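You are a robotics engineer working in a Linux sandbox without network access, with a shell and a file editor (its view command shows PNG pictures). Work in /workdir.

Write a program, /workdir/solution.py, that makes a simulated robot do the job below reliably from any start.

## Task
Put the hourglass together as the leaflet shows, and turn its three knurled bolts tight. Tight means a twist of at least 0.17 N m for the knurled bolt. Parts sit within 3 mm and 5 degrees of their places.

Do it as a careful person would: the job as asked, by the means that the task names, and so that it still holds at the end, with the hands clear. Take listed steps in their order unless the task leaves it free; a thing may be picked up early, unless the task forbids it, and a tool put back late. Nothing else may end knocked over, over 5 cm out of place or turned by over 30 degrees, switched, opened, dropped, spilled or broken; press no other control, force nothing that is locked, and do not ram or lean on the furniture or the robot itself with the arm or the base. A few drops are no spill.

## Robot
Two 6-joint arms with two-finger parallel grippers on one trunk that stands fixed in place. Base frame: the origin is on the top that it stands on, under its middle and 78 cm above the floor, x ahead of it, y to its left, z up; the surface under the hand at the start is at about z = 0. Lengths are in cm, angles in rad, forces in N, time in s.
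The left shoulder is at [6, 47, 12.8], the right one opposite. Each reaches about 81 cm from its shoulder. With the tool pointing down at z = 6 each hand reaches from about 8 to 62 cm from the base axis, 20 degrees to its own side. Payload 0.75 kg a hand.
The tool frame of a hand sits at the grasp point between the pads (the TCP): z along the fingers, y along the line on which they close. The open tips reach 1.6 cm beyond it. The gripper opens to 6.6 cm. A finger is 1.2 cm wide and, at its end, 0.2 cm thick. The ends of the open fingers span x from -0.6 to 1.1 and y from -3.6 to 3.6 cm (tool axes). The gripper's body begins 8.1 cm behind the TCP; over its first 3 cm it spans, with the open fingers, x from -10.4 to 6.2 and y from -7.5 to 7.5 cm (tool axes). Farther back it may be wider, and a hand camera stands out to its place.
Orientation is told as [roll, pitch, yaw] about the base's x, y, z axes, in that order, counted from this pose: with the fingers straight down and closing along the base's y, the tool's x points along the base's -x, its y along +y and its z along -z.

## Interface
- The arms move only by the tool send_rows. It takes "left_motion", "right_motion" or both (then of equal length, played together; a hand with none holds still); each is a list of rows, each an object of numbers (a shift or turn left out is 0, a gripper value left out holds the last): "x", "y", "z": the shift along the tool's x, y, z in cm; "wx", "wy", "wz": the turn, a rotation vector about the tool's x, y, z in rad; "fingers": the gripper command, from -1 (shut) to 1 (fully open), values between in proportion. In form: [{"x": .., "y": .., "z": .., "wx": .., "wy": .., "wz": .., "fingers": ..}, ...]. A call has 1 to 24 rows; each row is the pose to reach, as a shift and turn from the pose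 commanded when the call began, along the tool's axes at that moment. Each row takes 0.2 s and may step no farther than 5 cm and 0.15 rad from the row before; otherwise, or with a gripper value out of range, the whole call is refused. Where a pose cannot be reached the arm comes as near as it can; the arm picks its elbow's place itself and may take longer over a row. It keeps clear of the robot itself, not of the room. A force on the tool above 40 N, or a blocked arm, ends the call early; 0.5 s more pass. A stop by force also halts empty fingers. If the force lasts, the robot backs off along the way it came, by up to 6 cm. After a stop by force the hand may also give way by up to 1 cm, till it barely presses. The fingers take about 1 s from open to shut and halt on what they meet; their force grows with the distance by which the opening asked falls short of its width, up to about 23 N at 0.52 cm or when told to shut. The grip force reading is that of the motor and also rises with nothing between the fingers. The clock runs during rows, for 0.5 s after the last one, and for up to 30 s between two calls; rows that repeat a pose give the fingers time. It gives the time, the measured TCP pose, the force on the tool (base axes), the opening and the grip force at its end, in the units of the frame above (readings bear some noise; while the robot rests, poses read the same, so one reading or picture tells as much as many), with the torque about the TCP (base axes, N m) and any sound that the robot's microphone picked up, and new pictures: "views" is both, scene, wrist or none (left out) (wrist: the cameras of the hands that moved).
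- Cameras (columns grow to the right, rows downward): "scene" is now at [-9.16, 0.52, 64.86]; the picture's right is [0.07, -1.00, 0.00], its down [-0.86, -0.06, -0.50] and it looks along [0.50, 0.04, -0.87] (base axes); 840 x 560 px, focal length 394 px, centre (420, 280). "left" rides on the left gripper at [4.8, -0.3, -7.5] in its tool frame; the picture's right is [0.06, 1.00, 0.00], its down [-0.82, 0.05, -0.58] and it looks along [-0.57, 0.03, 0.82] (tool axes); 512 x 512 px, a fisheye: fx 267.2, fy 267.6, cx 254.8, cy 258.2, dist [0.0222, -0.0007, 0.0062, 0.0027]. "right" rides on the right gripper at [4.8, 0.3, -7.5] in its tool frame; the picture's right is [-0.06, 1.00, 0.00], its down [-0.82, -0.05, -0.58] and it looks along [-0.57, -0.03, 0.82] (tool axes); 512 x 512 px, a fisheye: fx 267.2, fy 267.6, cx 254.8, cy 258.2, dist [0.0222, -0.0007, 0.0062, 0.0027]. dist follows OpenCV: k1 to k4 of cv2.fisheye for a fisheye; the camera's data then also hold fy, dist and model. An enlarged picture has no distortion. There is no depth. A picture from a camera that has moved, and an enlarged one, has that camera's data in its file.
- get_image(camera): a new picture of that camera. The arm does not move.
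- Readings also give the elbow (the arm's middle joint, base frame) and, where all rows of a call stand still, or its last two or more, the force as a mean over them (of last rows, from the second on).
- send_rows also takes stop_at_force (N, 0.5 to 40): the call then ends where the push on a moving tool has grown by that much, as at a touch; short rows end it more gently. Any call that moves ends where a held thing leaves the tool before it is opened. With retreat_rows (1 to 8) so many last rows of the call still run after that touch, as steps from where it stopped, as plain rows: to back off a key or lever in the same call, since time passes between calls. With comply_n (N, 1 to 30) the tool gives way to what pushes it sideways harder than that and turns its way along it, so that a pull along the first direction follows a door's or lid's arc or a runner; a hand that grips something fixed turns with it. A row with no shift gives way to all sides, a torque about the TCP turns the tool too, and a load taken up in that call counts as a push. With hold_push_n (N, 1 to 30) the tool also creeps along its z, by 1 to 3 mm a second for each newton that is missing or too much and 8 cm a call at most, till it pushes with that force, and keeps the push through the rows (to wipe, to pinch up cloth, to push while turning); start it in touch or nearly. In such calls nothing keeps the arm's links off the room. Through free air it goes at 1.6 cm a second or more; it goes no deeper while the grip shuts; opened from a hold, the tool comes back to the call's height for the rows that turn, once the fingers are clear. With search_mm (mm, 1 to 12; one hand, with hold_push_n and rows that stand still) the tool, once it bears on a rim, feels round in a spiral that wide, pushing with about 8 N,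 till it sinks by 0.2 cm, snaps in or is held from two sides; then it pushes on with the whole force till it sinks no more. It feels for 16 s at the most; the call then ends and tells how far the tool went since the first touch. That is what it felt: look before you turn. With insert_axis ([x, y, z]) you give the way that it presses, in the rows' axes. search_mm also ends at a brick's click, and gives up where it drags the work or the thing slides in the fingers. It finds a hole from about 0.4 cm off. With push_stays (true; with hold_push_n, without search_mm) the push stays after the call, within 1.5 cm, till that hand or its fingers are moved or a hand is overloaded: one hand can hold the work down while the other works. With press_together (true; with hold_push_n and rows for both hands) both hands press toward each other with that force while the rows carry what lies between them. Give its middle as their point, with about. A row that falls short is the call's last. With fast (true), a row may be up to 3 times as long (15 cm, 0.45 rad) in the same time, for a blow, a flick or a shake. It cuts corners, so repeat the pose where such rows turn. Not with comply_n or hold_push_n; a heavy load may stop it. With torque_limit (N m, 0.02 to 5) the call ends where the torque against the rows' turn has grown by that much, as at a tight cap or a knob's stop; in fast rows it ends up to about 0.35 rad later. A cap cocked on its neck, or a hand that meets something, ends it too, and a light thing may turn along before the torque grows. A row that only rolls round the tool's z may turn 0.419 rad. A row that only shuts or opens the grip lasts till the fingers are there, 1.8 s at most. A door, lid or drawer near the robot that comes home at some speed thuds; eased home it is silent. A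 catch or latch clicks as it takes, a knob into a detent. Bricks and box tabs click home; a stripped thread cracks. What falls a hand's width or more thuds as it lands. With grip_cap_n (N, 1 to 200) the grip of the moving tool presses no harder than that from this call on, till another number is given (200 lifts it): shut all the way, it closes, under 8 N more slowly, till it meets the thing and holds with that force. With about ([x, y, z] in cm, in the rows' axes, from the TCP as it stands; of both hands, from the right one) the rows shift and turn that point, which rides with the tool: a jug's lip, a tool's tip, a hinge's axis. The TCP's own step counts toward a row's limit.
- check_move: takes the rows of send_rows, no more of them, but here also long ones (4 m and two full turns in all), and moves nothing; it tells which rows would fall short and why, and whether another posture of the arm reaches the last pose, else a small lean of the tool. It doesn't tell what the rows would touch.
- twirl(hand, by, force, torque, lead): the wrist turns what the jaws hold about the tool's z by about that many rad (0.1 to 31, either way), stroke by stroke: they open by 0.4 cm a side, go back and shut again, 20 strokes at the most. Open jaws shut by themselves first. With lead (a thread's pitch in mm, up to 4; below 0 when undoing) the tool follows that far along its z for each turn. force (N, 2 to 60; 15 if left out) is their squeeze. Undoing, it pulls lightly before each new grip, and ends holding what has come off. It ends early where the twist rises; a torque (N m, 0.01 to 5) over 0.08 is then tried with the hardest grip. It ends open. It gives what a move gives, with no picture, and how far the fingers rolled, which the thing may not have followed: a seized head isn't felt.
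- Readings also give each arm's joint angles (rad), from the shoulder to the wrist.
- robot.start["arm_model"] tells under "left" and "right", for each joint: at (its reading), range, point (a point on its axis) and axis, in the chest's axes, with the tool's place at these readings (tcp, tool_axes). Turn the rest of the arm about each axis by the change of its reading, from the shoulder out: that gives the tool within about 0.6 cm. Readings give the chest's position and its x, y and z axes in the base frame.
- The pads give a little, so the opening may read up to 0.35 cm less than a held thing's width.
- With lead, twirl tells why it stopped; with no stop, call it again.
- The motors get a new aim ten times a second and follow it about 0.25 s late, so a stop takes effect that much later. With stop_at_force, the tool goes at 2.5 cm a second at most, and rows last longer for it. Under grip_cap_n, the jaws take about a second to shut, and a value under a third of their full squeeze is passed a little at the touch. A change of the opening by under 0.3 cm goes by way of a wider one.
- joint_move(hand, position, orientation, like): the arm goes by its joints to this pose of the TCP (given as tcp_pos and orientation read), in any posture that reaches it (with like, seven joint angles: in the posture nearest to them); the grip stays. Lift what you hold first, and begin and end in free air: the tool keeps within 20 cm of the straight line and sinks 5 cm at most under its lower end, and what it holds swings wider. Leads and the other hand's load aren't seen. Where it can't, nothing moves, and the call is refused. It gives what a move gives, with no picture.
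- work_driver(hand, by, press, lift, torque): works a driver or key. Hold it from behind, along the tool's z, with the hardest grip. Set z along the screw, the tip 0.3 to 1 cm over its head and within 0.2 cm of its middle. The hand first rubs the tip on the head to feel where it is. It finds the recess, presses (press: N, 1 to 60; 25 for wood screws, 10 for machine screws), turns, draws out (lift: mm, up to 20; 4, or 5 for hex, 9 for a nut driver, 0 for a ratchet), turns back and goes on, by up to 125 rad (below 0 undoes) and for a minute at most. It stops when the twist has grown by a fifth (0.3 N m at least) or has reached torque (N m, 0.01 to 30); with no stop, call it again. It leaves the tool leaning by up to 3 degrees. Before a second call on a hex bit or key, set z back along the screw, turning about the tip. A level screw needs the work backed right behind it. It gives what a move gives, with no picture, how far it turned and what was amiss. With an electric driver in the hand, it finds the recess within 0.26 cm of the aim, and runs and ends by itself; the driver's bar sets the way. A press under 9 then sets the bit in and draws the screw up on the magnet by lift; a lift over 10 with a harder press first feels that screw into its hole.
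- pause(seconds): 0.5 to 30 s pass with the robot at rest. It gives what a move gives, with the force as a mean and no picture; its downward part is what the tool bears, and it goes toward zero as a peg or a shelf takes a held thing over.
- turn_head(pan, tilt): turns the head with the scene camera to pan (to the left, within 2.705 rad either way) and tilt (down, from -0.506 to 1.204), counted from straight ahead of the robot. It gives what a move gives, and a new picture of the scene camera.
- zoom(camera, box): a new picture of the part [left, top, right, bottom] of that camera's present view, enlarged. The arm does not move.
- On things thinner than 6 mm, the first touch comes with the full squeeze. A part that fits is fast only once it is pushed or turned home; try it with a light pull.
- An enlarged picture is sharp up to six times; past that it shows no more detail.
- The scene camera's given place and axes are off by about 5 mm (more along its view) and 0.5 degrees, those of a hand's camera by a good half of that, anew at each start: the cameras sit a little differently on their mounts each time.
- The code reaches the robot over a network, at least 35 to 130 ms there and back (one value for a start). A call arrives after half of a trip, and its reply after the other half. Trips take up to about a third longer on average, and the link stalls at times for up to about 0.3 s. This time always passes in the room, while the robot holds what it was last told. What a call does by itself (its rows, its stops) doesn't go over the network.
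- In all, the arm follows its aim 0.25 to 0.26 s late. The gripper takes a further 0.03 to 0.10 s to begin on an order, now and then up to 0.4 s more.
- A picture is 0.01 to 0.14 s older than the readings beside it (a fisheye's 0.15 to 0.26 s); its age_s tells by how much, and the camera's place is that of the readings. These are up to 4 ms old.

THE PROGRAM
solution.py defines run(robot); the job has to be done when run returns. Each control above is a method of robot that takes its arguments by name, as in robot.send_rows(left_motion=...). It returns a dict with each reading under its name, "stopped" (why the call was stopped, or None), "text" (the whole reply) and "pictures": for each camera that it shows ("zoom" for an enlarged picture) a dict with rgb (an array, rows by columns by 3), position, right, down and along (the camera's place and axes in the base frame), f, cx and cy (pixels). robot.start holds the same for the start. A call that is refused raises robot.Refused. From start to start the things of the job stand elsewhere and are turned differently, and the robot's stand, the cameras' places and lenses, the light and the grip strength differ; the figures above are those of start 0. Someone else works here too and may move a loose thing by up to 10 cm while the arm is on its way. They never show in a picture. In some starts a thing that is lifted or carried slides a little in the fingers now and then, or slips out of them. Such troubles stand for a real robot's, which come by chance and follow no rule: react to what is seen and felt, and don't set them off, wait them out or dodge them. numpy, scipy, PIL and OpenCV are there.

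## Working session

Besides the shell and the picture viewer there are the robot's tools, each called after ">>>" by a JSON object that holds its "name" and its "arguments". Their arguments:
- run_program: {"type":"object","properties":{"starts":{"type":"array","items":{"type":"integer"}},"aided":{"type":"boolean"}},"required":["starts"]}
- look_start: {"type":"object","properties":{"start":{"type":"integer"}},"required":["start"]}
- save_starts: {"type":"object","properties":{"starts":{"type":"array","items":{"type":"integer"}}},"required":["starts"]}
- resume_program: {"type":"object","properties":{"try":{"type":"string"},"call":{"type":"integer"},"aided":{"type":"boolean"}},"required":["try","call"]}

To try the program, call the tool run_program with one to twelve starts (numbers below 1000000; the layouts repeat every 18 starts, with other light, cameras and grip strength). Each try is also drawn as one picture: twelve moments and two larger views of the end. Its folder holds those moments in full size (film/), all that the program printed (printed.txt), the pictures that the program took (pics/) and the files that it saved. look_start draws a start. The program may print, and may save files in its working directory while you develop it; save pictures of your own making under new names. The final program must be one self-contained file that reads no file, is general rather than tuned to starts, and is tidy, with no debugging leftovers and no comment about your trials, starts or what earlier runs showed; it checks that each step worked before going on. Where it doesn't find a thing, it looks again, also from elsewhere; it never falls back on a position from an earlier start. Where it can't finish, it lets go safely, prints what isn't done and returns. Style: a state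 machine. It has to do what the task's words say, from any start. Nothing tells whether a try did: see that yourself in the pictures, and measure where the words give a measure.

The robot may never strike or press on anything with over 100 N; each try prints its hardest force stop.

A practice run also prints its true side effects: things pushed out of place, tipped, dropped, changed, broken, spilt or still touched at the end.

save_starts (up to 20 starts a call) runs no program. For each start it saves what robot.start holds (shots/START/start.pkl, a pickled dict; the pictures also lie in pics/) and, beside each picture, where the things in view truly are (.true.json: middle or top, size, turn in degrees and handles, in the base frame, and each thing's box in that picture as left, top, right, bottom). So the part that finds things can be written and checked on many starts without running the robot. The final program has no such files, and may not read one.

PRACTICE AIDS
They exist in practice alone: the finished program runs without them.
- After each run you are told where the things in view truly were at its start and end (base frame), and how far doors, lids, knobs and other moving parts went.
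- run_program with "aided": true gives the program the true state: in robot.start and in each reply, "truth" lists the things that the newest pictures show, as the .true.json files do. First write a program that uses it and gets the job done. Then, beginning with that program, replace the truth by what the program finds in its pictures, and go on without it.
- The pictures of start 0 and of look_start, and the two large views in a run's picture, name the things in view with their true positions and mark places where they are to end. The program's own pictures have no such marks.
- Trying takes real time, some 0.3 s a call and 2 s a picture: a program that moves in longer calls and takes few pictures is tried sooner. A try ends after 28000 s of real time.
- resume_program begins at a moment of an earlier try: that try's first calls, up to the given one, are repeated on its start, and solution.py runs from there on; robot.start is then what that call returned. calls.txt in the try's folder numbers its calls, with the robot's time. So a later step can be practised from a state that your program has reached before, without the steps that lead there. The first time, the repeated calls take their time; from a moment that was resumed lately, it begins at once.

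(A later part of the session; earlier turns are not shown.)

```bash
cd /workdir; cat src/g_plan.py; cat dev/hook.py dev/x_turn.py dev/build.py
```

```text
# ---------------------------------------------------------------------------- planning moves

class Room:
    """What one arm has to keep clear of, as things stand now."""

    def __init__(self, world, arm, ignore=()):
        self.world, self.arm = world, arm
        parts = [p for p in world.parts if p.known and p not in ignore and p is not arm.load]
        self.cylinders = np.vstack([FIXTURES] + [p.cylinders() for p in parts])
        self.partner, self.load = world.other(arm).balls(), None
        if arm.load is not None:
            balls = arm.load.balls()
            self.load = np.c_[apply(inverse(arm.at()), balls[:, :3]), balls[:, 3]]

    def parts_gap(self, q, gap=None):
        """The hand's least gap to the parts and the fixtures."""
        return gaps(self.arm.balls(q, gap), self.cylinders).min()

    def gap(self, q, gap=None):
        """The least gap of the arm and its load to anything at all."""
        balls = self.arm.balls(q, gap)
        if self.load is not None:
            balls = np.vstack([balls, np.c_[apply(self.arm.at(q=q), self.load[:, :3]), self.load[:, 3]]])
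        return min(gaps(balls, self.cylinders).min(), (balls[:, 2] - balls[:, 3]).min(),
                   self.world.clutter_gap(balls), ball_gap(balls, self.partner) - 1)

    def route(self, goal, gap=None):
        """The shortest clear way to the readings goal. A load is carried as low as it can be."""
        arm, gap = self.arm, max(self.arm.gap, gap or 0)
        point = TIP if self.load is None else (inverse(arm.at()) @ arm.load.at())[:3, 3]
        start, end = apply(arm.at(), point), apply(arm.at(q=goal), point)
        ends, across = (self.gap(arm.q, gap), self.gap(goal, gap)), unit(np.cross(end - start, UP))
        ways, low = [()], min(start[2], end[2])
        for rise, aside, inset in itertools.product((0, 2, 4, 7, 10, 13, 17, 21, 26), (0, -6, 6, -12, 12, -19, 19),
                                                    (0, 0.15, 0.35)):
            vias = [start + inset * (end - start), end + inset * (start - end)]
            ways.append([np.r_[via[:2], low + rise] + aside * across for via in vias])

        def cost(vias):
            corners = np.array([start, *vias, end])
            height = corners[:, 2].max() * (0 if self.load is None else 3)
            return np.linalg.norm(np.diff(corners, axis=0), axis=1).sum() + height

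        for margin in (2.5, 1.2):
            for vias in sorted(ways, key=cost):
                if self.passes(vias, start, end, ends, margin):
                    path = arm.line(goal, vias, point)
                    if path is not None and all(self.clears(q, gap, point, start, end, ends, margin) for q in path):
                        return path
        return None

    def passes(self, vias, start, end, ends, margin):
        """A quick test of the leading point alone."""
        corners = np.array([start, *vias, end])
        P = np.linspace(corners[:-1], corners[1:], 10).reshape(-1, 3)
        return (gaps(np.c_[P, 0 * P[:, 0]], self.cylinders).min(1) > self.needed(P, start, end, ends, margin)).all()

    def clears(self, q, gap, point, start, end, ends, margin):
        return self.gap(q, gap) > self.needed(apply(self.arm.at(q=q), point), start, end, ends, margin)

    @staticmethod
    def needed(P, start, end, ends, margin):
        """The gap to keep: the margin, or less close to a start or an end that is narrow itself."""
        near = [gap + 0.2 * np.linalg.norm(P - at, axis=-1) for gap, at in zip(ends, (start, end))]
        return np.minimum(np.minimum(*near), margin) - 0.3


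def travel(world, arm, goal, gap=None):
    """Takes an arm to the readings goal by a clear way; the other arm makes room if it has to."""
    if goal is None:
        raise Trouble(f"the {arm.side} arm cannot reach")
    if arm.adrift and Room(world, arm).gap(arm.q) > 1.5:
        arm.jump(arm.q)
    path, partner = Room(world, arm).route(goal, gap), world.other(arm)
    if path is None and np.abs(partner.q - partner.home).max() > 0.1:
        clearing = Room(world, partner).route(partner.home)
        if clearing is not None:
            partner.follow(clearing)
            path = Room(world, arm).route(goal, gap)
    if path is None:
        raise Trouble(f"no clear way for the {arm.side} arm")
    arm.follow(path, gap)


def withdraw(world, arm, distance):
    """Draws the open fingers up or back from what stands between them."""
    room, T, options = Room(world, arm), arm.at(), []
    for way, tilt, share in itertools.product((UP, unit(UP - T[:3, 2]), -T[:3, 2]), (0, 0.15, -0.15, 0.3), (1, 0.6)):
        goal = arm.joints_for(shifted(T @ pose(TIP, rot_y(-tilt)) @ pose(-TIP), way * distance * share))
        path = arm.line(goal, pace=0.9) if arm.leeway(goal) > 0.03 else None
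        if path is not None:
            clear = np.array([room.gap(q) for q in path])
            options.append((np.minimum(clear, 2).mean() + 3 * min(clear.min(), 0.5) - abs(tilt) + share, path))
    if not options:
        raise Trouble(f"the {arm.side} arm cannot draw back")
    arm.follow(max(options, key=lambda option: option[0])[1])


def go_home(world, arm):
    """Draws an arm out from among the parts, a load straight up, and takes it to its waiting place."""
    for _ in range(6 if arm.load is not None else 2):
        if Room(world, arm).gap(arm.q) < 1.2:
            if arm.load is None:
                withdraw(world, arm, 4)
            else:
                arm.glide(shifted(arm.at(), 3 * UP), (inverse(arm.at()) @ arm.load.at())[:3, 3], pace=0.6)
    if arm.adrift or np.abs(arm.q - arm.home).max() > 0.1:
        travel(world, arm, arm.home)


def bearing(arm, point):
    return math.atan2(point[1] - arm.shoulder[1], point[0] - arm.shoulder[0])


def facing(arm, point, turn, elevation, distance, roll=0.0):
    """Readings at which the hand's camera looks past the fingertips at a point, turned from its bearing."""
    R = tool_axes(bearing(arm, point) + turn, math.pi / 2 - elevation - 0.25) @ rot_z(roll)
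    eye = point - distance * R @ rot_y(-0.25)[:, 2]
    return arm.joints_for(pose(eye - R @ arm.camera.mount[:3, 3], R))


def vantages(world, arm, points, worker):
    """Readings from which an arm sees these points well, from another side than the worker; the best first."""
    room, middle = Room(world, arm), points.mean(0)
    theirs = unit((worker.camera.at()[:3, 3] - middle) * (1, 1, 0))
    blocking = np.vstack([FIXTURES] + [p.cylinders() for p in world.parts[1:] if p.known and p is not worker.load])
    hand, options = worker.balls(), []
    for view in itertools.product(np.linspace(-1.5, 1.5, 13), (0.2, 0.35, 0.5, 0.7, 0.9), (21, 26, 32)):
        q = facing(arm, middle, *view)
        if arm.leeway(q) < 0.1:
            continue
        eye = arm.camera.at(q=q)[:3, 3]
        rays = np.linspace(points + 2.6 * unit(eye - points), eye, 14).reshape(-1, 3)
        rays = np.c_[rays, 0 * rays[:, 0]]
        free = min(gaps(rays, blocking).min(), ball_gap(rays, hand), world.clutter_gap(rays) + 0.5)
        cost = (3 * (unit(eye - middle) @ theirs) ** 2 + view[1] + view[2] / 15 + 2 * max(1 - free, 0)
                + 0.5 * np.abs(q - arm.q).max())
        options.append((cost, q))
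    for _, q in sorted(options, key=lambda option: option[0]):
        if room.gap(q, 6.6) > 3 and ball_gap(arm.balls(q, 6.6), hand) > 7:
            yield q


def post_watcher(world, worker, points):
    """Sends the other arm to watch these points, if there is a place and a way for it."""
    arm = world.other(worker)
    if arm.adrift and Room(world, arm).gap(arm.q) > 1.5:
        arm.jump(arm.q)
    for q in itertools.islice(vantages(world, arm, points, worker), 4):
        path = Room(world, arm).route(q, 6.6)
        if path is not None:
            return arm.follow(path, 6.6)


def grasps(part):
    """Poses of the tool that hold a part, in the part's frame, with their pitch. A lying part is held askew."""
    kind, tilt = part.kind, lean(part.at())
    pitches = kind.grip.pitches * (tilt < 0.9) + (0.75, 0.95, 1.15) * (tilt > 0.2)
    turns = [(a, 0) for a in np.linspace(0, 2 * math.pi, 24, False)] if kind.turned else \
        list(itertools.product((0, THIRD, -THIRD), (0, math.pi)))
    for pitch, (about_part, about_grip) in itertools.product(pitches, turns):
        s = math.sin(pitch)
        hold = pose(kind.grip.point + UP * 0.5 * s, tool_axes(about_grip, pitch)) @ pose(UP * 0.7 * s * s - TIP)
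        yield pitch, pose(R=rot_z(about_part)) @ hold


def hover_over(part, grasp):
    """How far the tool must rise from this grasp to be well above the part."""
    balls = part.balls()
    return (balls[:, 2] + balls[:, 3]).max() - apply(part.at() @ grasp, TIP)[2] + 2.5


def awkwardness(room, T, rises, gap, least=0.1):
    """How poor the tool pose T is, with these rises above it; infinite if it will not do at all."""
    arm = room.arm
    path = [arm.joints_for(shifted(T, UP * rise)) for rise in rises]
    leeway = min(arm.leeway(q) for q in path)
    if leeway < 0.5 * least + 0.04:
        return math.inf
    balls = arm.balls(path[0], gap)
    clear = min(room.parts_gap(q, gap) for q in path)
    if clear < least or (balls[:, 2] - balls[:, 3]).min() < -0.1:
        return math.inf
    body = gaps(balls[-len(BODY_BALLS) - 6:], room.cylinders).min()
    return (3 * max(1.5 - clear, 0) + max(3 - body, 0) + max(1.5 - room.world.clutter_gap(balls), 0)
            + 10 * max(0.2 - leeway, 0) + 0.25 * abs(path[0][5]) + 0.5 * abs(path[0][3]) + 2 * max(0.6 - path[0][4], 0)
            + 3 * max(1.45 - path[-1][2], 0) + 10 * max(path[0][2] - 2.45, 0))


def best_spin(room, kind, goal, grasp, rises, least=0.1, whim=0):
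    """The cost and the tool pose of the best way to hold a part at its goal; whim varies the choice."""
    poses = [goal @ pose(R=rot_z(a)) @ grasp for a in np.linspace(0, 2 * math.pi, 24 if kind.turned else 3, False)]
    return min(((awkwardness(room, T, rises, kind.grip.width + 1.2, least) + whim * room.world.chance.random(), T)
                for T in poses), key=lambda option: option[0])


def plan_grasp(world, parts, goal, rises, whim):
    """The part, the arm and the grasp with which one of these parts is best taken to its goal."""
    best, kind = (math.inf, None), parts[0].kind
    for arm in world.arms:
        placing = {}
        for part in parts:
            room, bias = Room(world, arm, [part]), 1.5 * whim * world.chance.random()
            for pitch, grasp in grasps(part):
                hover = max(hover_over(part, grasp), kind.grip.rise)
                cost = awkwardness(room, part.at() @ grasp, (0, hover), kind.grip.opening)
                cost += bias + whim * world.chance.random()
                if cost < best[0]:
                    key = pitch if kind.turned else grasp.tobytes()
                    if key not in placing:
                        placing[key] = best_spin(room, kind, goal, grasp, rises, -0.05)[0]
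                    cost += placing[key] + 0.02 * norm(part.middle() - goal[:3, 3])
                    best = min(best, (cost, (part, arm, grasp)), key=lambda option: option[0])
    if best[1] is None:
        raise Trouble(f"no way to take the {kind.name} to its place")
    return best[1]


def plan_rest(world, arm):
    """The tool pose that sets the held part on a free spot of the table; a slender part is laid on its side."""
    room, part, options = Room(world, arm), arm.load, []
    kind, grasp = part.kind, inverse(part.at()) @ arm.at()
    spin = rot_z(-math.atan2(grasp[1, 2], grasp[0, 2]))
    poses = stances(kind, fallen=True)[5::4] if kind.level else [pose(R=rot_z(a)) for a in np.linspace(0, 6, 12)]
    for x, y in itertools.product(range(14, 46, 5), range(-28, 32, 5)):
        for stance in poses:
            T = shifted(stance @ pose(R=spin), (x, y, 0))
            balls = np.c_[apply(T, kind.balls[:, :3]), kind.balls[:, 3]]
            if min(gaps(balls, room.cylinders).min(), world.clutter_gap(balls)) > 3:
                options.append((awkwardness(room, T @ grasp, (0, 3), kind.grip.opening), T @ grasp))
    cost, T = min(options, key=lambda option: option[0], default=(math.inf, None))
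    if cost == math.inf:
        raise Trouble(f"no free spot for the {kind.name}")
    return T


def plan_turning(world, bolt):
    """The arm and the tool's axes for turning a bolt from above; the tool leans only if it must."""
    options, head = [], apply(bolt.at(), HEAD_GRIP)
    for arm, pitch in itertools.product(world.arms, (0, 0.025, 0.05, 0.08, 0.12)):
        R = tool_axes(bearing(arm, head), pitch)
        high = arm.joints_for(pose(head + 3.5 * UP, tool_axes(bearing(arm, head), 0.15)))
        leeway = min(arm.leeway(arm.joints_for(pose(head + 0.3 * UP, R))), arm.leeway(high))
        if leeway > 0.03:
            options.append((40 * pitch - leeway, arm, R))
    if not options:
        raise Trouble("no way to turn the bolt")
    return min(options, key=lambda option: option[0])[1:]


# ======================= dev hooks (not part of the final program) =======================
import os, pickle, sys, time, traceback, types, json
np.set_printoptions(precision=3, suppress=True, linewidth=190)
DEV = types.SimpleNamespace(calls=0, clock=0, n=0, job=None, cpu=time.process_time(), reply=None, view=None, sights=[])
os.makedirs("ov", exist_ok=True); os.makedirs("ck", exist_ok=True)
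LOG = open("log.txt", "w", buffering=1)
def log(*a): print(f"[{DEV.calls} {DEV.clock:.0f}s]", *a, file=LOG)
_print = print
def print(*a, **k):
    _print(*a, **k)
    if not k: _print(f"[{DEV.calls}] PRINT", *a, file=LOG)
_call = Link.call
def call(self, name, **kw):
    r = _call(self, name, **kw); DEV.calls += 1; DEV.clock = r.get("clock", DEV.clock); DEV.reply = r
    if "truth" in r: DEV.truth = r["truth"]
    if r.get("sound") or "thud" in r["text"] or "crack" in r["text"] or r.get("stopped") or "out of reach" in r["text"] or "search_mm" in kw or "hold_push_n" in kw or "torque_limit" in kw:
        log("  CALL", name, {k: v for k, v in kw.items() if "motion" not in k}, "->", r.get("stopped"), "|", " ".join(l for l in r["text"].split("\n") if not l.startswith(("left_", "right_", "chest", "head", "clock"))))
    return r
Link.call = call
_follow = Arm.follow
def follow(self, path, *a, **k):
    q0 = self.q
    try: return _follow(self, path, *a, **k)
    finally:
        T = self.at()
        log(f"  move {self.side[0]} n={len(path)} tip", apply(T, TIP).round(2), "err", (apply(T, TIP) - apply(self.at(q=path[-1]), TIP)).round(2), "dq", ((self.q - path[-1]) * 1e3).round(0), "F", self.force, "gap", self.gap, self.squeeze)
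Arm.follow = follow
_inch = Arm.inch
def inch(self, T, point, *a, **k):
    p0 = apply(self.at(), point); q0, a0 = self.q, self.aim
    try: return _inch(self, T, point, *a, **k)
    finally:
        p = apply(self.at(), point); j = DEV.job
        log(f"  inch {self.side[0]} want", (apply(T, point) - p0).round(2), "got", (p - p0).round(2), "daim", ((self.aim - a0) * 1e3).round(0), "dq", ((self.q - q0) * 1e3).round(0), "F", self.force[2], *(("off %.3f h %.2f" % (norm(j.miss()[:2, 3]), j.height()),) if self.load is not None and j else ()))
Arm.inch = inch
_fingers = Arm.fingers
def fingers(self, gap, **k):
    a = apply(self.at(), TIP); r = _fingers(self, gap, **k); log(f"  fingers {self.side[0]} {gap:.2f} -> {self.gap} f {self.squeeze} shift", (apply(self.at(), TIP) - a).round(2)); return r
Arm.fingers = fingers
_solve = Sight.solve
def solve(self, chance):
    d = self.doubt(); s = _solve(self, chance); s.dbt = d; DEV.sights.append(s); return s
Sight.solve = solve
_study = World.study
_absorb = Belief.absorb
def absorb(self, relation, slopes, sight): DEV.taken = sight; return _absorb(self, relation, slopes, sight)
Belief.absorb = absorb
def study(self, shot, part, *a, **k):
    view, camera = shot.view, shot.camera
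    DEV.sights = []; DEV.taken = None; r = _study(self, shot, part, *a, **k); s = DEV.taken or (DEV.sights[0] if DEV.sights else None)
    note = "" if len(DEV.sights) < 2 else ("JOLT from %.2f" if s is DEV.sights[1] else "(wide %.2f)") % DEV.sights[s is DEV.sights[0]].support
    if view is not DEV.view:
        DEV.view = view; DEV.im = (255 * (view.rgb / 255.) ** (1 / 1.4)).astype(np.uint8); DEV.im[view.clear == 0, 2] += 40; DEV.name = f"ov/{DEV.calls:04d}_{camera.name}.jpg"; DEV.name = DEV.name if not os.path.exists(DEV.name) else DEV.name[:-4] + f"_{len(os.listdir('ov'))}.jpg"
    if s is None: log(f"  see {camera.name[0]} {part.name}: hidden"); return r
    t = s.traced()
    if t.count:
        t.scan(4); tg, tr = t.match(np.zeros(t.count), 1.5); fin = 1.3 * max(1, .0012 * view.focal[0])
        for u, x, y in zip(t.start, tg, tr):
            cv2.circle(DEV.im, tuple(int(c) for c in np.round(u * 16)), 12, (255, 0, 0) if not r else (0, 255, 0) if y > .4 and abs(x) < fin else (255, 0, 255), -1, cv2.LINE_AA, 4)
    cv2.imwrite(DEV.name, DEV.im[..., ::-1], [1, 90])
    log(f"  see {camera.name[0]} {part.name}: {r} n {t.count} sup {s.support:.2f} sur {s.surprise:.1f} dbt {s.dbt:.1f} off", s.offset[:3].round(2), s.offset[3:].round(3), note)
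    return r
World.study = study
if hasattr(Job, "watch"):
    _watch = Job.watch
    def watch(self, *a, **k):
        r = _watch(self, *a, **k); m = self.miss(); R = self.goal()[:3, :3]
        log("  MISS", (R @ m[:3, 3]).round(3), "lean", (R @ m[:3, 2])[:2].round(3), "yaw %.3f" % wrap(heading(m), THIRD) if not self.part.kind.turned else "", r); return r
    Job.watch = watch
def truth_line(w):
    if not hasattr(DEV, "truth"): return
    w.link.call("get_image", camera="scene")
    out = []
    for t in DEV.truth if isinstance(DEV.truth, list) else DEV.truth.get("things", []):
        if "base" in t["name"] or ("bolt" in t["name"] and "block" not in t["name"]): out.append(f"{t['name'][-4:]} {t['centre']} {t['yaw']} t{t['tilt']}")
    log("  TRUTH", "; ".join(out))
_roll = Arm.roll
def roll(self, angle):
    try: return _roll(self, angle)
    finally: log(f"  roll {angle:.2f} lag", ((self.aim - self.q) * 1e3).round(0), "T", self.torque, "F", self.force, "gap", self.gap, DEV.reply.get("sound", "") or "")
Arm.roll = roll
_centre_on_head = Job.centre_on_head
def centre_on_head(self):
    _centre_on_head(self); log("  HEAD in tool", apply(inverse(self.arm.at()) @ self.part.at(), HEAD_GRIP).round(2), "z %.2f" % self.miss()[2, 3], "base", self.world.base.at()[:2, 3].round(2), "%.1f" % math.degrees(heading(self.world.base.at())))
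Job.centre_on_head = centre_on_head
KINDS = {k.name: k for k in (BASE, RING, GLASS, PILLAR, PLATE, BOLT)}
class Pk(pickle.Pickler):
    def persistent_id(self, o):
        if isinstance(o, Kind): return ("kind", o.name)
        if o is DEV.robot: return ("robot", 0)
        if isinstance(o, (type, types.FunctionType)) and globals().get(o.__name__) is o and o.__module__ == Job.__module__: return ("global", o.__name__)
class Un(pickle.Unpickler):
    def persistent_load(self, p): return KINDS[p[1]] if p[0] == "kind" else DEV.robot if p[0] == "robot" else globals()[p[1]]
import copyreg
def _mk(cls, d):
    o = cls.__new__(cls); o.__dict__.update(d); return o
def _view_state(self): return {k: v for k, v in self.__dict__.items() if k not in ("smooth",)}
def _view_set(self, d): self.__dict__.update(d); self.smooth = cv2.GaussianBlur(self.rgb.astype(np.float32), (0, 0), 0.8)
View.__getstate__, View.__setstate__ = _view_state, _view_set
def wrap_state(name):
    f = getattr(Job, name)
    def g(self):
        DEV.job = self
        if self.state == name and not getattr(DEV, "inside", 0):
            log(f"STATE {name} step {self.index} cpu {time.process_time() - DEV.cpu:.0f}", getattr(self.arm, "side", ""), getattr(self.part, "name", ""))
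            if name in ("survey", "choose", "carry", "align", "release", "recover", "grip", "choose_bolt", "inspect"):
                with open(f"ck/{DEV.calls:04d}_{name}.pkl", "wb") as o: Pk(o).dump((self, DEV.calls))
        try: r = f(self)
        except Trouble as e: log("TROUBLE", e); raise
        if name == "stroke": log("  TWISTS", np.round(self.twists, 2))
        if name == "survey":
            for p in self.world.parts: log("  part", p.name, p.middle().round(1) if p.known else None)
        if name == "choose" and r == "approach":
            T = self.part.at() @ self.grasp; log("  grasp", self.arm.side, self.part.name, "tool z", T[:3, 2].round(2), "q", self.arm.joints_for(T).round(2))
        return r
    setattr(Job, name, g)
import re as _re, inspect as _ins
for _n in STATE_NAMES: 
    if hasattr(Job, _n): wrap_state(_n)
_run = run
def run(robot):
    DEV.robot = robot
    try:
        if RESUME:
            with open(RESUME, "rb") as f: job, DEV.calls = Un(f).load()
            for arm in job.world.arms: arm.read(robot.start)
            if "experiment" in globals(): experiment(job)
            else: job.run()
        else: _run(robot)
    except Exception:
        _print(traceback.format_exc()[-400:]); log(traceback.format_exc())
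    _print("calls", DEV.calls, "clock", DEV.clock, "cpu %.0f" % (time.process_time() - DEV.cpu))

def reset_stack(job):
    w = job.world; base = w.base
    T = base.at(); base.put(pose((T[0, 3], T[1, 3], 0), rot_z(heading(T))), [0.3, 0.3, 0.02, 0.002, 0.002, 0.03], SLIDING)
    for i, p in enumerate(job.fitted):
        job.index = i
        p.put(job.goal(), [0.03, 0.03, 0.1 if p.kind is BOLT else 0.03, 0.003, 0.003, 0.01], (0.05, 0.05, 0.1 * (p.kind is BOLT), 0.01, 0.01, 0.0) if p.kind is not PLATE else (0.1, 0.1, 0, 0, 0, 0.02), job.support())
    for arm in w.arms:
        w.belief.loosen(arm.side + " zero", [0.004] * 6); w.belief.loosen(arm.side + " camera", [0.05, 0.05, 0.05, 0.002, 0.002, 0.002])
def survey_stack(job, cams, amount=0.05):
    w = job.world; w.sway(job.fitted[3:7], amount); w.belief.loosen(w.base.name, np.array(SLIDING) * amount)
    parts = [w.base] + job.fitted[3:]
    balls = np.vstack([p.balls() for p in parts[1:]])
    for c in cams: w.look(c, parts, balls if c is w.scene else None)
    log("  BELIEF base", w.base.at()[:3, 3].round(2), "yaw %.1f" % math.degrees(heading(w.base.at())), [p.middle().round(2).tolist() for p in job.fitted[7:]])

def experiment(job):
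    global TIGHT, ENOUGH
    w = job.world; w.pan = 0.0
    for p in w.parts: p.fallen, p.showing = False, 0.0
    for a in w.arms: a.calibrated = True
    job.__dict__.update(tight={}, twists=[], setbacks=0, searches=0); reset_stack(job)
    for arm in w.arms: travel(w, arm, arm.home)
    survey_stack(job, [w.scene]); truth_line(w)
    for arm in w.arms:
        for view in ((0, 0.8, 32, 0),):
            travel(w, arm, facing(arm, w.base.middle() + 8 * UP, *view), 6.6); survey_stack(job, [arm.camera])
        travel(w, arm, arm.home)
    TIGHT = 0.4
    st = Job.stroke
    def stroke(self):
        r = st(self)
        if self.twists[-1] > 0.05: truth_line(w)
        if len(self.twists) > 3 and min(self.twists[-4:]) > SEATED: self.twists[-1] = 0.41
        return r
    Job.stroke = stroke
    job.state = "choose_bolt"; job.run()
    del job.tight[7]; job.index, job.part = 7, job.fitted[7]; job.arm, job.grasp = plan_turning(w, job.part); job.twists = [0.2]
    job.reach_head(); job.stroke(); withdraw(w, job.arm, 4); go_home(w, job.arm); truth_line(w)
"""build.py final | dev [checkpoint [experiment.py]]"""
import glob,sys,re,os
src=''.join(open(f).read() for f in sorted(glob.glob('/workdir/src/*.py'))).rstrip()+'\n'
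if sys.argv[1]=='dev':
    job=open('/workdir/src/h_job.py').read()
    names=sorted(set(re.findall(r'"([a-z_]+)"',job))&set(re.findall(r'def (\w+)\(self\)',job)))
    ck=os.path.abspath(glob.glob(sys.argv[2])[0]) if len(sys.argv)>2 and sys.argv[2]!='-' else None
    src+=f'\nSTATE_NAMES = {names!r}\nRESUME = {ck!r}\n'+open('/workdir/dev/hook.py').read()
    if len(sys.argv)>3: src+=open(sys.argv[3]).read()
    print(ck)
compile(src,'solution.py','exec'); open('/workdir/solution.py','w').write(src)
```

```bash
cd /workdir; cat src/b_shapes.py src/c_fit.py; cat dev/t_plan.py; ls runs | tail -30; df -h /workdir | tail -1; nproc
```

```text
# ---------------------------------------------------------------------------- shapes of the parts

OUTLINE, CREASE, HOLE, CLEAR = 0, 1, 2, 3


class Lathe:
    """A solid of revolution. Its profile (radius, height) runs from the bottom outward and up."""

    def __init__(self, profile, creases=(), holes=(), skip=(), spacing=0.2):
        self.profile = np.array(profile, float)
        step = unit(np.diff(self.profile, axis=0))
        self.normals = np.c_[step[:, 1], -step[:, 0]]
        self.creases, self.holes, self.skip, self.spacing = creases, holes, skip, spacing
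        self.radius = self.profile[:, 0].max()
        self.height = self.profile[:, 1].max()

    def edges(self, eye):
        """Edge points seen from eye, with their tangents, outward directions and kinds."""
        found = []
        closed = np.allclose(self.profile[0], self.profile[-1])
        count = len(self.normals)
        for i in range(0 if closed else 1, count):
            r, z = self.profile[i]
            a, b = self.normals[i - 1], self.normals[i]
            if i in self.skip or a[0] * b[1] - a[1] * b[0] < 1e-6:
                continue
            phi = np.linspace(0, 2 * math.pi, max(36 if i in self.holes else 20, int(2 * math.pi * r / self.spacing)), False)
            out = np.c_[np.cos(phi), np.sin(phi), 0 * phi]
            reach, rise = out @ eye - r, eye[2] - z
            front_a, front_b = a[0] * reach + a[1] * rise > 0, b[0] * reach + b[1] * rise > 0
            keep = front_a != front_b
            kind = np.where(keep, OUTLINE, CREASE)
            side = out * (a[0] + b[0]) + UP * (a[1] + b[1])
            if i in self.holes:
                kind, side = kind * 0 + HOLE, -out
            if i in self.creases or i in self.holes:
                keep = front_a | front_b
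            found.append(np.c_[out * r + UP * z, np.cross(UP, out), side, kind][keep])
        rho, toward = math.hypot(eye[0], eye[1]), math.atan2(eye[1], eye[0])
        for (r0, z0), (r1, z1), n in zip(self.profile, self.profile[1:], self.normals):
            if n[0] < 0.2:
                continue
            c = (r0 - n[1] * (eye[2] - z0) / n[0]) / max(rho, 1e-6)
            steps = int(math.hypot(r1 - r0, z1 - z0) / self.spacing)
            if abs(c) >= 1 or steps < 1:
                continue
            t = (np.arange(steps)[:, None] + 0.5) / steps
            for phi in (toward + math.acos(c), toward - math.acos(c)):
                out = np.array([math.cos(phi), math.sin(phi), 0])
                a, b = out * r0 + UP * z0, out * r1 + UP * z1
                rest = np.r_[unit(b - a), out * n[0] + UP * n[1], OUTLINE]
                found.append(np.c_[a + t * (b - a), np.tile(rest, (steps, 1))])
        return np.vstack(found)

    def hides(self, P, eye):
        """Which of the points P the solid hides from eye."""
        d = unit(eye - P)
        far = np.linalg.norm(eye - P, axis=1)
        hidden = np.zeros(len(P), bool)
        dd, pd, pp = (d[:, :2] ** 2).sum(1), (P[:, :2] * d[:, :2]).sum(1), (P[:, :2] ** 2).sum(1)
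        with np.errstate(divide="ignore", invalid="ignore"):
            for (r0, z0), (r1, z1) in zip(self.profile, self.profile[1:]):
                if abs(z1 - z0) < 1e-6:
                    t = (z0 - P[:, 2]) / d[:, 2]
                    rr = pp + 2 * t * pd + t * t * dd
                    hidden |= (t > 0.05) & (t < far) & ((rr - r0 * r0) * (rr - r1 * r1) < 0)
                    continue
                k = (r1 - r0) / (z1 - z0)
                r, dr = r0 + k * (P[:, 2] - z0), k * d[:, 2]
                a, b, c = dd - dr * dr, pd - r * dr, pp - r * r
                root = np.sqrt(b * b - a * c)
                for t in ((-b - root) / a, (-b + root) / a):
                    z = P[:, 2] + t * d[:, 2]
                    hidden |= (t > 0.05) & (t < far) & ((z - z0) * (z - z1) < 0)
        return hidden


class Prism:
    """A flat polygon, counter-clockwise, raised to a height."""

    def __init__(self, corners, height, spacing=0.25):
        self.corners, self.height = np.array(corners, float), height
        self.sides = np.roll(self.corners, -1, axis=0) - self.corners
        rows = []
        for a, side in zip(self.corners, self.sides):
            steps = max(1, round(norm(side) / spacing))
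            for t in (np.arange(steps) + 0.5) / steps:
                along = unit(side)
                rows.append([*(a + t * side), 0, *along, 0, along[1], -along[0], 0, OUTLINE])
        self.rim = np.array(rows)

    def edges(self, eye):
        facing = ((eye - self.rim[:, :3]) * self.rim[:, 6:9]).sum(1) > 0
        top, bottom = self.rim.copy(), self.rim.copy()
        top[:, 2], top[:, 8], bottom[:, 8] = self.height, 1, -1
        return np.vstack([top[facing != (eye[2] > self.height)], bottom[facing != (eye[2] < 0)]])

    def hides(self, P, eye):
        d = eye - P
        rel = self.corners[None] - P[:, None, :2]
        with np.errstate(divide="ignore", invalid="ignore"):
            det = d[:, None, 0] * self.sides[:, 1] - d[:, None, 1] * self.sides[:, 0]
            t = (rel[..., 0] * self.sides[:, 1] - rel[..., 1] * self.sides[:, 0]) / det
            s = (rel[..., 0] * d[:, None, 1] - rel[..., 1] * d[:, None, 0]) / det
            z = P[:, None, 2] + t * d[:, None, 2]
            crossing = (s >= 0) & (s < 1)
            hidden = (crossing & (t > 0.003) & (t < 1) & (z > 0) & (z < self.height)).any(1)
            for level in (0, self.height):
                at = (level - P[:, 2]) / d[:, 2]
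                inside = (crossing & (t > at[:, None])).sum(1) % 2 == 1
                hidden |= inside & (at > 0.003) & (at < 1)
        return hidden


class Drilled:
    """A solid with three holes in its top, on the circle of the pillars."""

    def __init__(self, solid, hole_radius):
        self.solid, self.height, self.hole_radius = solid, solid.height, hole_radius
        phi = np.linspace(0, 2 * math.pi, 24, False)
        out = np.c_[np.cos(phi), np.sin(phi), 0 * phi]
        self.rims = np.vstack([np.c_[seat + UP * self.height + out * hole_radius, np.cross(UP, out),
                                     -out, 0 * phi + HOLE] for seat in SEATS])

    def edges(self, eye):
        return np.vstack([self.solid.edges(eye), self.rims[:len(self.rims) * int(eye[2] > self.height)]])

    def hides(self, P, eye):
        top = P + (eye - P) * ((self.height - P[:, 2]) / (eye[2] - P[:, 2]))[:, None]
        off = np.maximum(*(np.linalg.norm(Q[:, None, :2] - SEATS[:, :2], axis=-1) for Q in (P, top)))
        return self.solid.hides(P, eye) & (off.min(1) > self.hole_radius - 0.05)


class Vessel:
    """A clear solid with an opaque filling."""

    def __init__(self, wall, filling):
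        self.wall, self.filling, self.height = wall, filling, wall.height

    def edges(self, eye):
        wall = self.wall.edges(eye)
        wall = wall[~self.wall.hides(wall[:, :3] + 0.02 * unit(wall[:, 6:9]), eye)]
        wall[:, 9] = CLEAR
        return np.vstack([self.filling.edges(eye), wall])

    def hides(self, P, eye):
        return self.filling.hides(P, eye)


def mirrored(half, height):
    return half + [(r, height - z) for r, z in reversed(half) if z < height / 2]


def threefold(points):
    return np.vstack([np.array(points) @ rot_z(k * THIRD).T for k in range(3)])


THIRD = 2 * math.pi / 3
SEAT_RADIUS = 4.61
SEATS = threefold([(SEAT_RADIUS, 0, 0)])


# ---------------------------------------------------------------------------- pictures and materials

CONTRAST = np.array([[1 / 3, 1, 0], [1 / 3, -1, 0.8], [1 / 3, 0, -0.8]], np.float32)
TONES = np.array([[1 / 3, 1, 0], [1 / 3, -1, 1], [1 / 3, 0, -1]], np.float32)


def tone(rgb):
    """Brightness, redness and yellowness on a logarithmic scale."""
    return np.log(rgb + np.float32(10)) @ TONES


# How much a tone, taken relative to the table's, looks like a material.

def marble(t):
    return ramp(t[..., 1], -0.2, -0.36)


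def walnut(t):
    return ramp(t[..., 1], 0.07, 0.17) * ramp(t[..., 0], -0.3, -0.6) * ramp(t[..., 2], 0.8, 0.55)


def cork(t):
    return ramp(t[..., 0], -0.5, -0.85) * ramp(t[..., 1], -0.2, -0.07) * ramp(t[..., 2], 0.65, 0.45)


def brass(t):
    return ramp(t[..., 2] - 0.7 * np.abs(t[..., 1]), 0.2, 0.5)


def sand(t):
    return ramp(t[..., 2] - t[..., 1], -0.28, -0.5)


class View:
    """One picture with its lens. Points are given in the camera's own frame."""

    def __init__(self, picture, table_tone=0.0):
        self.rgb, self.table_tone = picture["rgb"], table_tone
        self.given = pose(picture["position"], Rotation.from_matrix(
            np.array([picture["right"], picture["down"], picture["along"]]).T).as_matrix())
        self.focal = np.array([picture["f"], picture.get("fy", picture["f"])], float)
        self.centre = np.array([picture["cx"], picture["cy"]], float) - 0.5
        self.dist = picture.get("dist")
        self.size = np.array(self.rgb.shape[1::-1])
        self.smooth = cv2.GaussianBlur(self.rgb.astype(np.float32), (0, 0), 0.8)
        self.clear = np.zeros(self.rgb.shape[:2], np.uint8)
        self.clear[3:-3, 3:-3] = 1
        if self.dist is not None:
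            self.clear &= cv2.circle(0 * self.clear, tuple(int(c) for c in self.centre), 282, 1, -1)

    def bend(self, theta):
        square, (k1, k2, k3, k4) = theta * theta, self.dist
        return theta * (1 + square * (k1 + square * (k2 + square * (k3 + square * k4))))

    def project(self, C):
        if self.dist is None:
            return self.centre + self.focal * C[..., :2] / np.maximum(C[..., 2:], 1e-3)
        r = np.maximum(np.hypot(C[..., :1], C[..., 1:2]), 1e-9)
        return self.centre + self.focal * C[..., :2] / r * self.bend(np.arctan2(r, C[..., 2:]))

    def blank(self, C):
        """Takes the convex body with these corners out of the picture."""
        C = C[C[:, 2] > 0.3]
        if len(C) > 2:
            outline = cv2.convexHull(np.clip(self.project(C), -9000, 9000).astype(np.int32))
            cv2.fillConvexPoly(self.clear, outline, 0)

    def shows(self, U):
        at = np.clip(U, 0, self.size - 1).astype(int)
        return self.clear[at[..., 1], at[..., 0]] > 0

    def tones(self, rgb):
        return tone(rgb) - self.table_tone

    def mask(self, material):
        return material(self.tones(self.smooth)).astype(np.float32)


def sample(image, U):
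    U = U.astype(np.float32)
    return cv2.remap(image, U[..., 0], U[..., 1], cv2.INTER_LINEAR, borderMode=cv2.BORDER_REPLICATE)


def edge_score(inner, outer, sort, material):
    """How much a change from the inner to the outer tone looks like this sort of edge of the material."""
    change = outer - inner
    size = np.linalg.norm(change * np.float32([1, 2.5, 2]), axis=-1)
    size = np.where(sort == HOLE, np.maximum(-1.5 * change[..., 0], 0.5 * size), size)
    size = np.where(sort == CLEAR, 2 * size, size)
    inside, outside = material(inner), material(outer)
    suits = np.where(sort == OUTLINE, (0.2 + 0.8 * inside) * (1 - 0.5 * outside), 0.2 + 0.6 * inside)
    return np.tanh(np.maximum(size - 0.04, 0) / 0.4) * np.where(sort == CLEAR, 0.7, suits)


# ---------------------------------------------------------------------------- outline fitting

class Trace:
    """The edges of one body that show in one picture, and where the picture has edges near them."""

    def __init__(self, view, kind, T, hidden):
        self.view, self.material = view, kind.material
        eye = inverse(T)[:3, 3]
        rows = kind.shape.edges(eye)
        C = apply(T, rows[:, :3])
        seen = view.shows(view.project(C)) & (C[:, 2] > 1)
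        seen &= ~kind.shape.hides(rows[:, :3] + 0.02 * unit(rows[:, 6:9]), eye) & ~hidden(C)
        rows, C = rows[seen], C[seen]
        self.points, self.sort, self.start, self.count = rows[:, :3], rows[:, 9], view.project(C), len(rows)
        self.along = unit(view.project(C + 0.01 * rows[:, 3:6] @ T[:3, :3].T) - self.start)
        normal = np.c_[self.along[:, 1], -self.along[:, 0]]
        outward = view.project(C + 0.01 * rows[:, 6:9] @ T[:3, :3].T) - self.start
        self.normal = normal * np.where((normal * outward).sum(1) < 0, -1, 1)[:, None]

    def scan(self, reach):
        span = int(reach) + 5
        steps = np.arange(-span, span + 1.0)
        line = self.start[:, None] + steps[None, :, None] * self.normal[:, None]
        colours = sum(sample(self.view.smooth, line + s * self.along[:, None]) for s in (-1.2, 0, 1.2)) / 3
        size = np.linalg.norm((colours[:, 2:] - colours[:, :-2]) @ CONTRAST, axis=-1)
        left, mid, right = size[:, 1:-3], size[:, 2:-2], size[:, 3:-1]
        tones = self.view.tones(colours)
        score = edge_score(tones[:, 1:-5], tones[:, 5:-1], self.sort[:, None], self.material)
        self.peak = np.where((mid > left) & (mid >= right) & self.view.shows(line[:, 3:-3]), score, 0)
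        nudge = 0.5 * (right - left) / np.maximum(2 * mid - left - right, 1e-6)
        self.offset = steps[3:-3] + np.clip(nudge, -0.5, 0.5)

    def moved(self, T):
        """How far each edge point lies along its normal when the body is at T."""
        return ((self.view.project(apply(T, self.points)) - self.start) * self.normal).sum(1)

    def match(self, at, width):
        """The likeliest picture edge for each point, and the trust in it."""
        score = self.peak * np.exp(-0.5 * ((self.offset - at[:, None]) / width) ** 2)
        best = score.argmax(1)[:, None]
        top = np.take_along_axis(score, best, 1)[:, 0]
        return np.take_along_axis(self.offset, best, 1)[:, 0], top / (top + 0.25)


class Sight:
    """One part in one picture: expected at a pose in the camera's frame, within a covariance.

    Its offset from that pose is a shift and a turn about the part's middle.
    """

    def __init__(self, view, kind, expected, spread, blockers):
        self.view, self.kind, self.expected, self.spread = view, kind, expected, spread
        self.blockers = [(shape, inverse(T)) for shape, T in blockers]
        self.offset, self.settled, self.support, self.surprise = np.zeros(6), spread, 0.0, 0.0
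        self.trace = self.traced()

    def place(self, offset):
        return self.expected @ twist(offset) @ pose(-self.kind.middle)

    def hidden(self, C):
        hidden = np.zeros(len(C), bool)
        for shape, back in self.blockers:
            hidden |= shape.hides(apply(back, C), back[:3, 3])
        return hidden

    def traced(self):
        trace = Trace(self.view, self.kind, self.place(self.offset), self.hidden)
        trace.slopes = np.array([trace.moved(self.place(self.offset + d)) * 1e3 for d in 1e-3 * np.eye(6)]).T
        return trace

    def doubt(self):
        """How many pixels the edges may lie from where they are expected."""
        return math.sqrt(((self.trace.slopes @ self.spread) * self.trace.slopes).sum(1).mean())

    def search(self, chance):
        """Draws poses, ever closer to those in which the outline encloses the part's material."""
        trace = self.trace
        use = np.flatnonzero(trace.sort == OUTLINE if (trace.sort == OUTLINE).sum() > 30 else trace.sort <= CREASE)
        if len(use) < 8:
            return
        use = use[::len(use) // 70 + 1]
        root, mask = np.linalg.cholesky(self.spread), self.view.mask(self.kind.material)
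        points, normal, pixels = trace.points[use] - self.kind.middle, trace.normal[use], trace.slopes[use] @ root
        mean, scatter = np.zeros(6), 1.4 * np.eye(6)
        for _ in range(6):
            blur = float(np.clip(0.2 * norm(pixels @ scatter) / math.sqrt(len(use)), 1.2, 12))
            Z = mean + chance.standard_normal((600, 6)) @ scatter.T
            D = Z @ root.T
            P = points @ Rotation.from_rotvec(D[:, 3:]).as_matrix().transpose(0, 2, 1) + D[:, None, :3]
            U, soft = self.view.project(apply(self.expected, P)), cv2.GaussianBlur(mask, (0, 0), blur)
            contrast = sample(soft, U - 1.3 * blur * normal) - sample(soft, U + 1.3 * blur * normal)
            best = Z[np.argsort(0.002 * (Z ** 2).sum(1) - contrast.mean(1))[:25]]
            mean = best[:8].mean(0)
            scatter = np.linalg.cholesky(np.cov(best.T) + 0.1 * scatter @ scatter.T)
        self.offset = root @ mean

    def refine(self, widest):
        """Lays the part's edges on the picture's edges, looking for them ever closer by."""
        prior, finest = np.linalg.inv(self.spread), max(1.0, 0.0012 * self.view.focal[0])
        for width in np.geomspace(max(widest, 1.5 * finest), finest, 5):
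            trace = self.trace = self.traced()
            if not trace.count:
                return
            trace.scan(2.5 * width)
            step = np.zeros(6)
            for shrink in (1, 0.7, 0.5):
                at = trace.slopes @ step
                target, trust = trace.match(at, width)
                scale = max(0.6 * width * shrink, 0.5 * finest)
                weight = trust / (1 + ((target - at) / scale) ** 2) / (2 * scale) ** 2
                self.settled = np.linalg.inv(prior + trace.slopes.T @ (trace.slopes * weight[:, None]))
                pull = trace.slopes.T @ (weight * (target - at)) - prior @ (self.offset + step)
                step = step + self.settled @ pull
            self.offset = self.offset + step
        self.support = float(np.mean((trust > 0.4) & (np.abs(target - at) < 1.3 * finest)))
        self.surprise = math.sqrt(self.offset @ prior @ self.offset)

    def solve(self, chance):
        """Fits from the expected pose and, if that is in doubt, from the best pose of a search too."""
        doubt, focal = self.doubt(), self.view.focal[0]
        self.refine(min(1.5 * doubt, 0.012 * focal))
        if doubt > 0.004 * focal and (self.support < 0.8 or doubt > 0.015 * focal):
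            rival = copy.copy(self)
            rival.offset, rival.support = np.zeros(6), 0.0
            rival.trace = rival.traced()
            rival.search(chance)
            rival.refine(min(doubt, 0.008 * focal))
            if rival.merit() > self.merit():
                return rival
        return self

    def merit(self):
        return self.support * min(self.trace.count, 60) / 60 - 0.003 * self.surprise ** 2


# offline test of the planner on the true layouts
exec(open('/workdir/dev/dv.py').read())
def world_of(k):
    S=pickle.load(open(f'/workdir/shots/{k}/start.pkl','rb')); th=json.load(open(f'/workdir/shots/{k}/pics/000_scene.true.json'))['things']
    class R:
        start=S
        class Refused(Exception): pass
        def get_image(s,camera): return S
    job=Job(R()); w=job.world; w.scene=SceneCamera(w.belief,S['pictures']['scene']); shot=w.shoot(w.scene)
    return job,w,shot,th
if __name__=='__main__':
  import glob
  for k in map(int,sys.argv[1:]):
    job,w,shot,th=world_of(k); print(k,[ (t['name'][:14],t.get('centre'),t.get('turn')) for t in th][:0])
    for kind,parts in itertools.groupby(w.parts,lambda p:p.kind):
        ts=[t for t in th if {'base':'hourglass base','cork ring':'cork ring','sand glass':'sand glass','pillar':'pillar','top plate':'top plate','knurled bolt':'knurled bolt'}[kind.name] in t['name']]
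        for p,t in zip(parts,ts): p.put(pose(np.array(t['centre'])-kind.middle,rot_z(w.chance.uniform(0,7)*(not kind.turned))),[.01]*6,LOOSE)
    w.map_clutter(shot.view)
    for arm in w.arms:
        arm.q=arm.home; arm.adrift=False
        def follow(path,gap=None,free=True,arm=arm):
            arm.q=path[-1]; arm.gap=gap or arm.gap; arm.n=len(path)
        arm.follow=follow
    for i,st in enumerate(STEPS):
        t=time.time()
        try:
            job.index=i; loose=[p for p in w.parts if p.kind is st.kind and p.known and p not in job.fitted]
            if not loose: print('  missing',st.name); p=[p for p in w.parts if p.kind is st.kind and p not in job.fitted][0]; p.put(job.goal(),[.01]*6,LOOSE); job.fitted[i]=p; continue
            job.choose(); a,p,g=job.arm,job.part,job.grasp
            travel(w,a,a.joints_for(shifted(p.at()@g,UP*hover_over(p,g))),st.kind.grip.opening); n1=a.n
            a.q=a.joints_for(p.at()@g); c1=Room(w,a,[p]).parts_gap(a.q); p.put(p.at(),[.01]*6,LOOSE,a); a.load=p; a.gap=st.kind.grip.width
            a.q=a.joints_for(shifted(a.at(),UP*(st.kind.grip.rise+.3))); job.watch=lambda *a,**k:None; o=w.other(a); o.n=0
            job.carry(); n2=a.n; a.q=a.joints_for(job.tool_for(0)); q=a.q; c2=Room(w,a).parts_gap(a.q,a.gap+1.2); a.load=None; T=p.at(); p.put(T,[.01]*6,LOOSE); a.gap+=1.2
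            withdraw(w,a,hover_over(p,inverse(T)@a.at())); job.fitted[i]=p
            print('  %-11s %s pitch %.2f clear %.1f %.1f rows %d %d watcher %d after %.1f  %.1fs'%(st.name,a.side[0],math.acos(-g[2,2]),c1,c2,n1,n2,o.n,Room(w,a).gap(a.q),time.time()-t),q.round(2))
        except Trouble as e:
            print('  FAIL',st.name,e); p=loose[0]; p.put(job.goal(),[.01]*6,LOOSE); job.fitted[i]=p
            for a in w.arms: a.q=a.home; a.load=None
    for i in (7,8,9):
        try:
            a,R=plan_turning(w,job.fitted[i]); print('  turn',a.side[0],'lean %.3f'%math.acos(min(1,-R[2,2])),a.joints_for(pose(apply(job.fitted[i].at(),HEAD_GRIP),R)).round(2))
        except Trouble as e: print('  FAIL',e)
002_start0
003_start0
004_start0
005_start0
005_start1
005_start3
005_start8
006_start0
007_start0
007_start8
008_start0
008_start8
009_start0
009_start3
009_start5
009_start8
010_start0
011_start0
012_start0
013_start0
014_start0
015_start0
016_start0
017_start0
/dev/vda        252G  3.0G   79G   4% /
2
```

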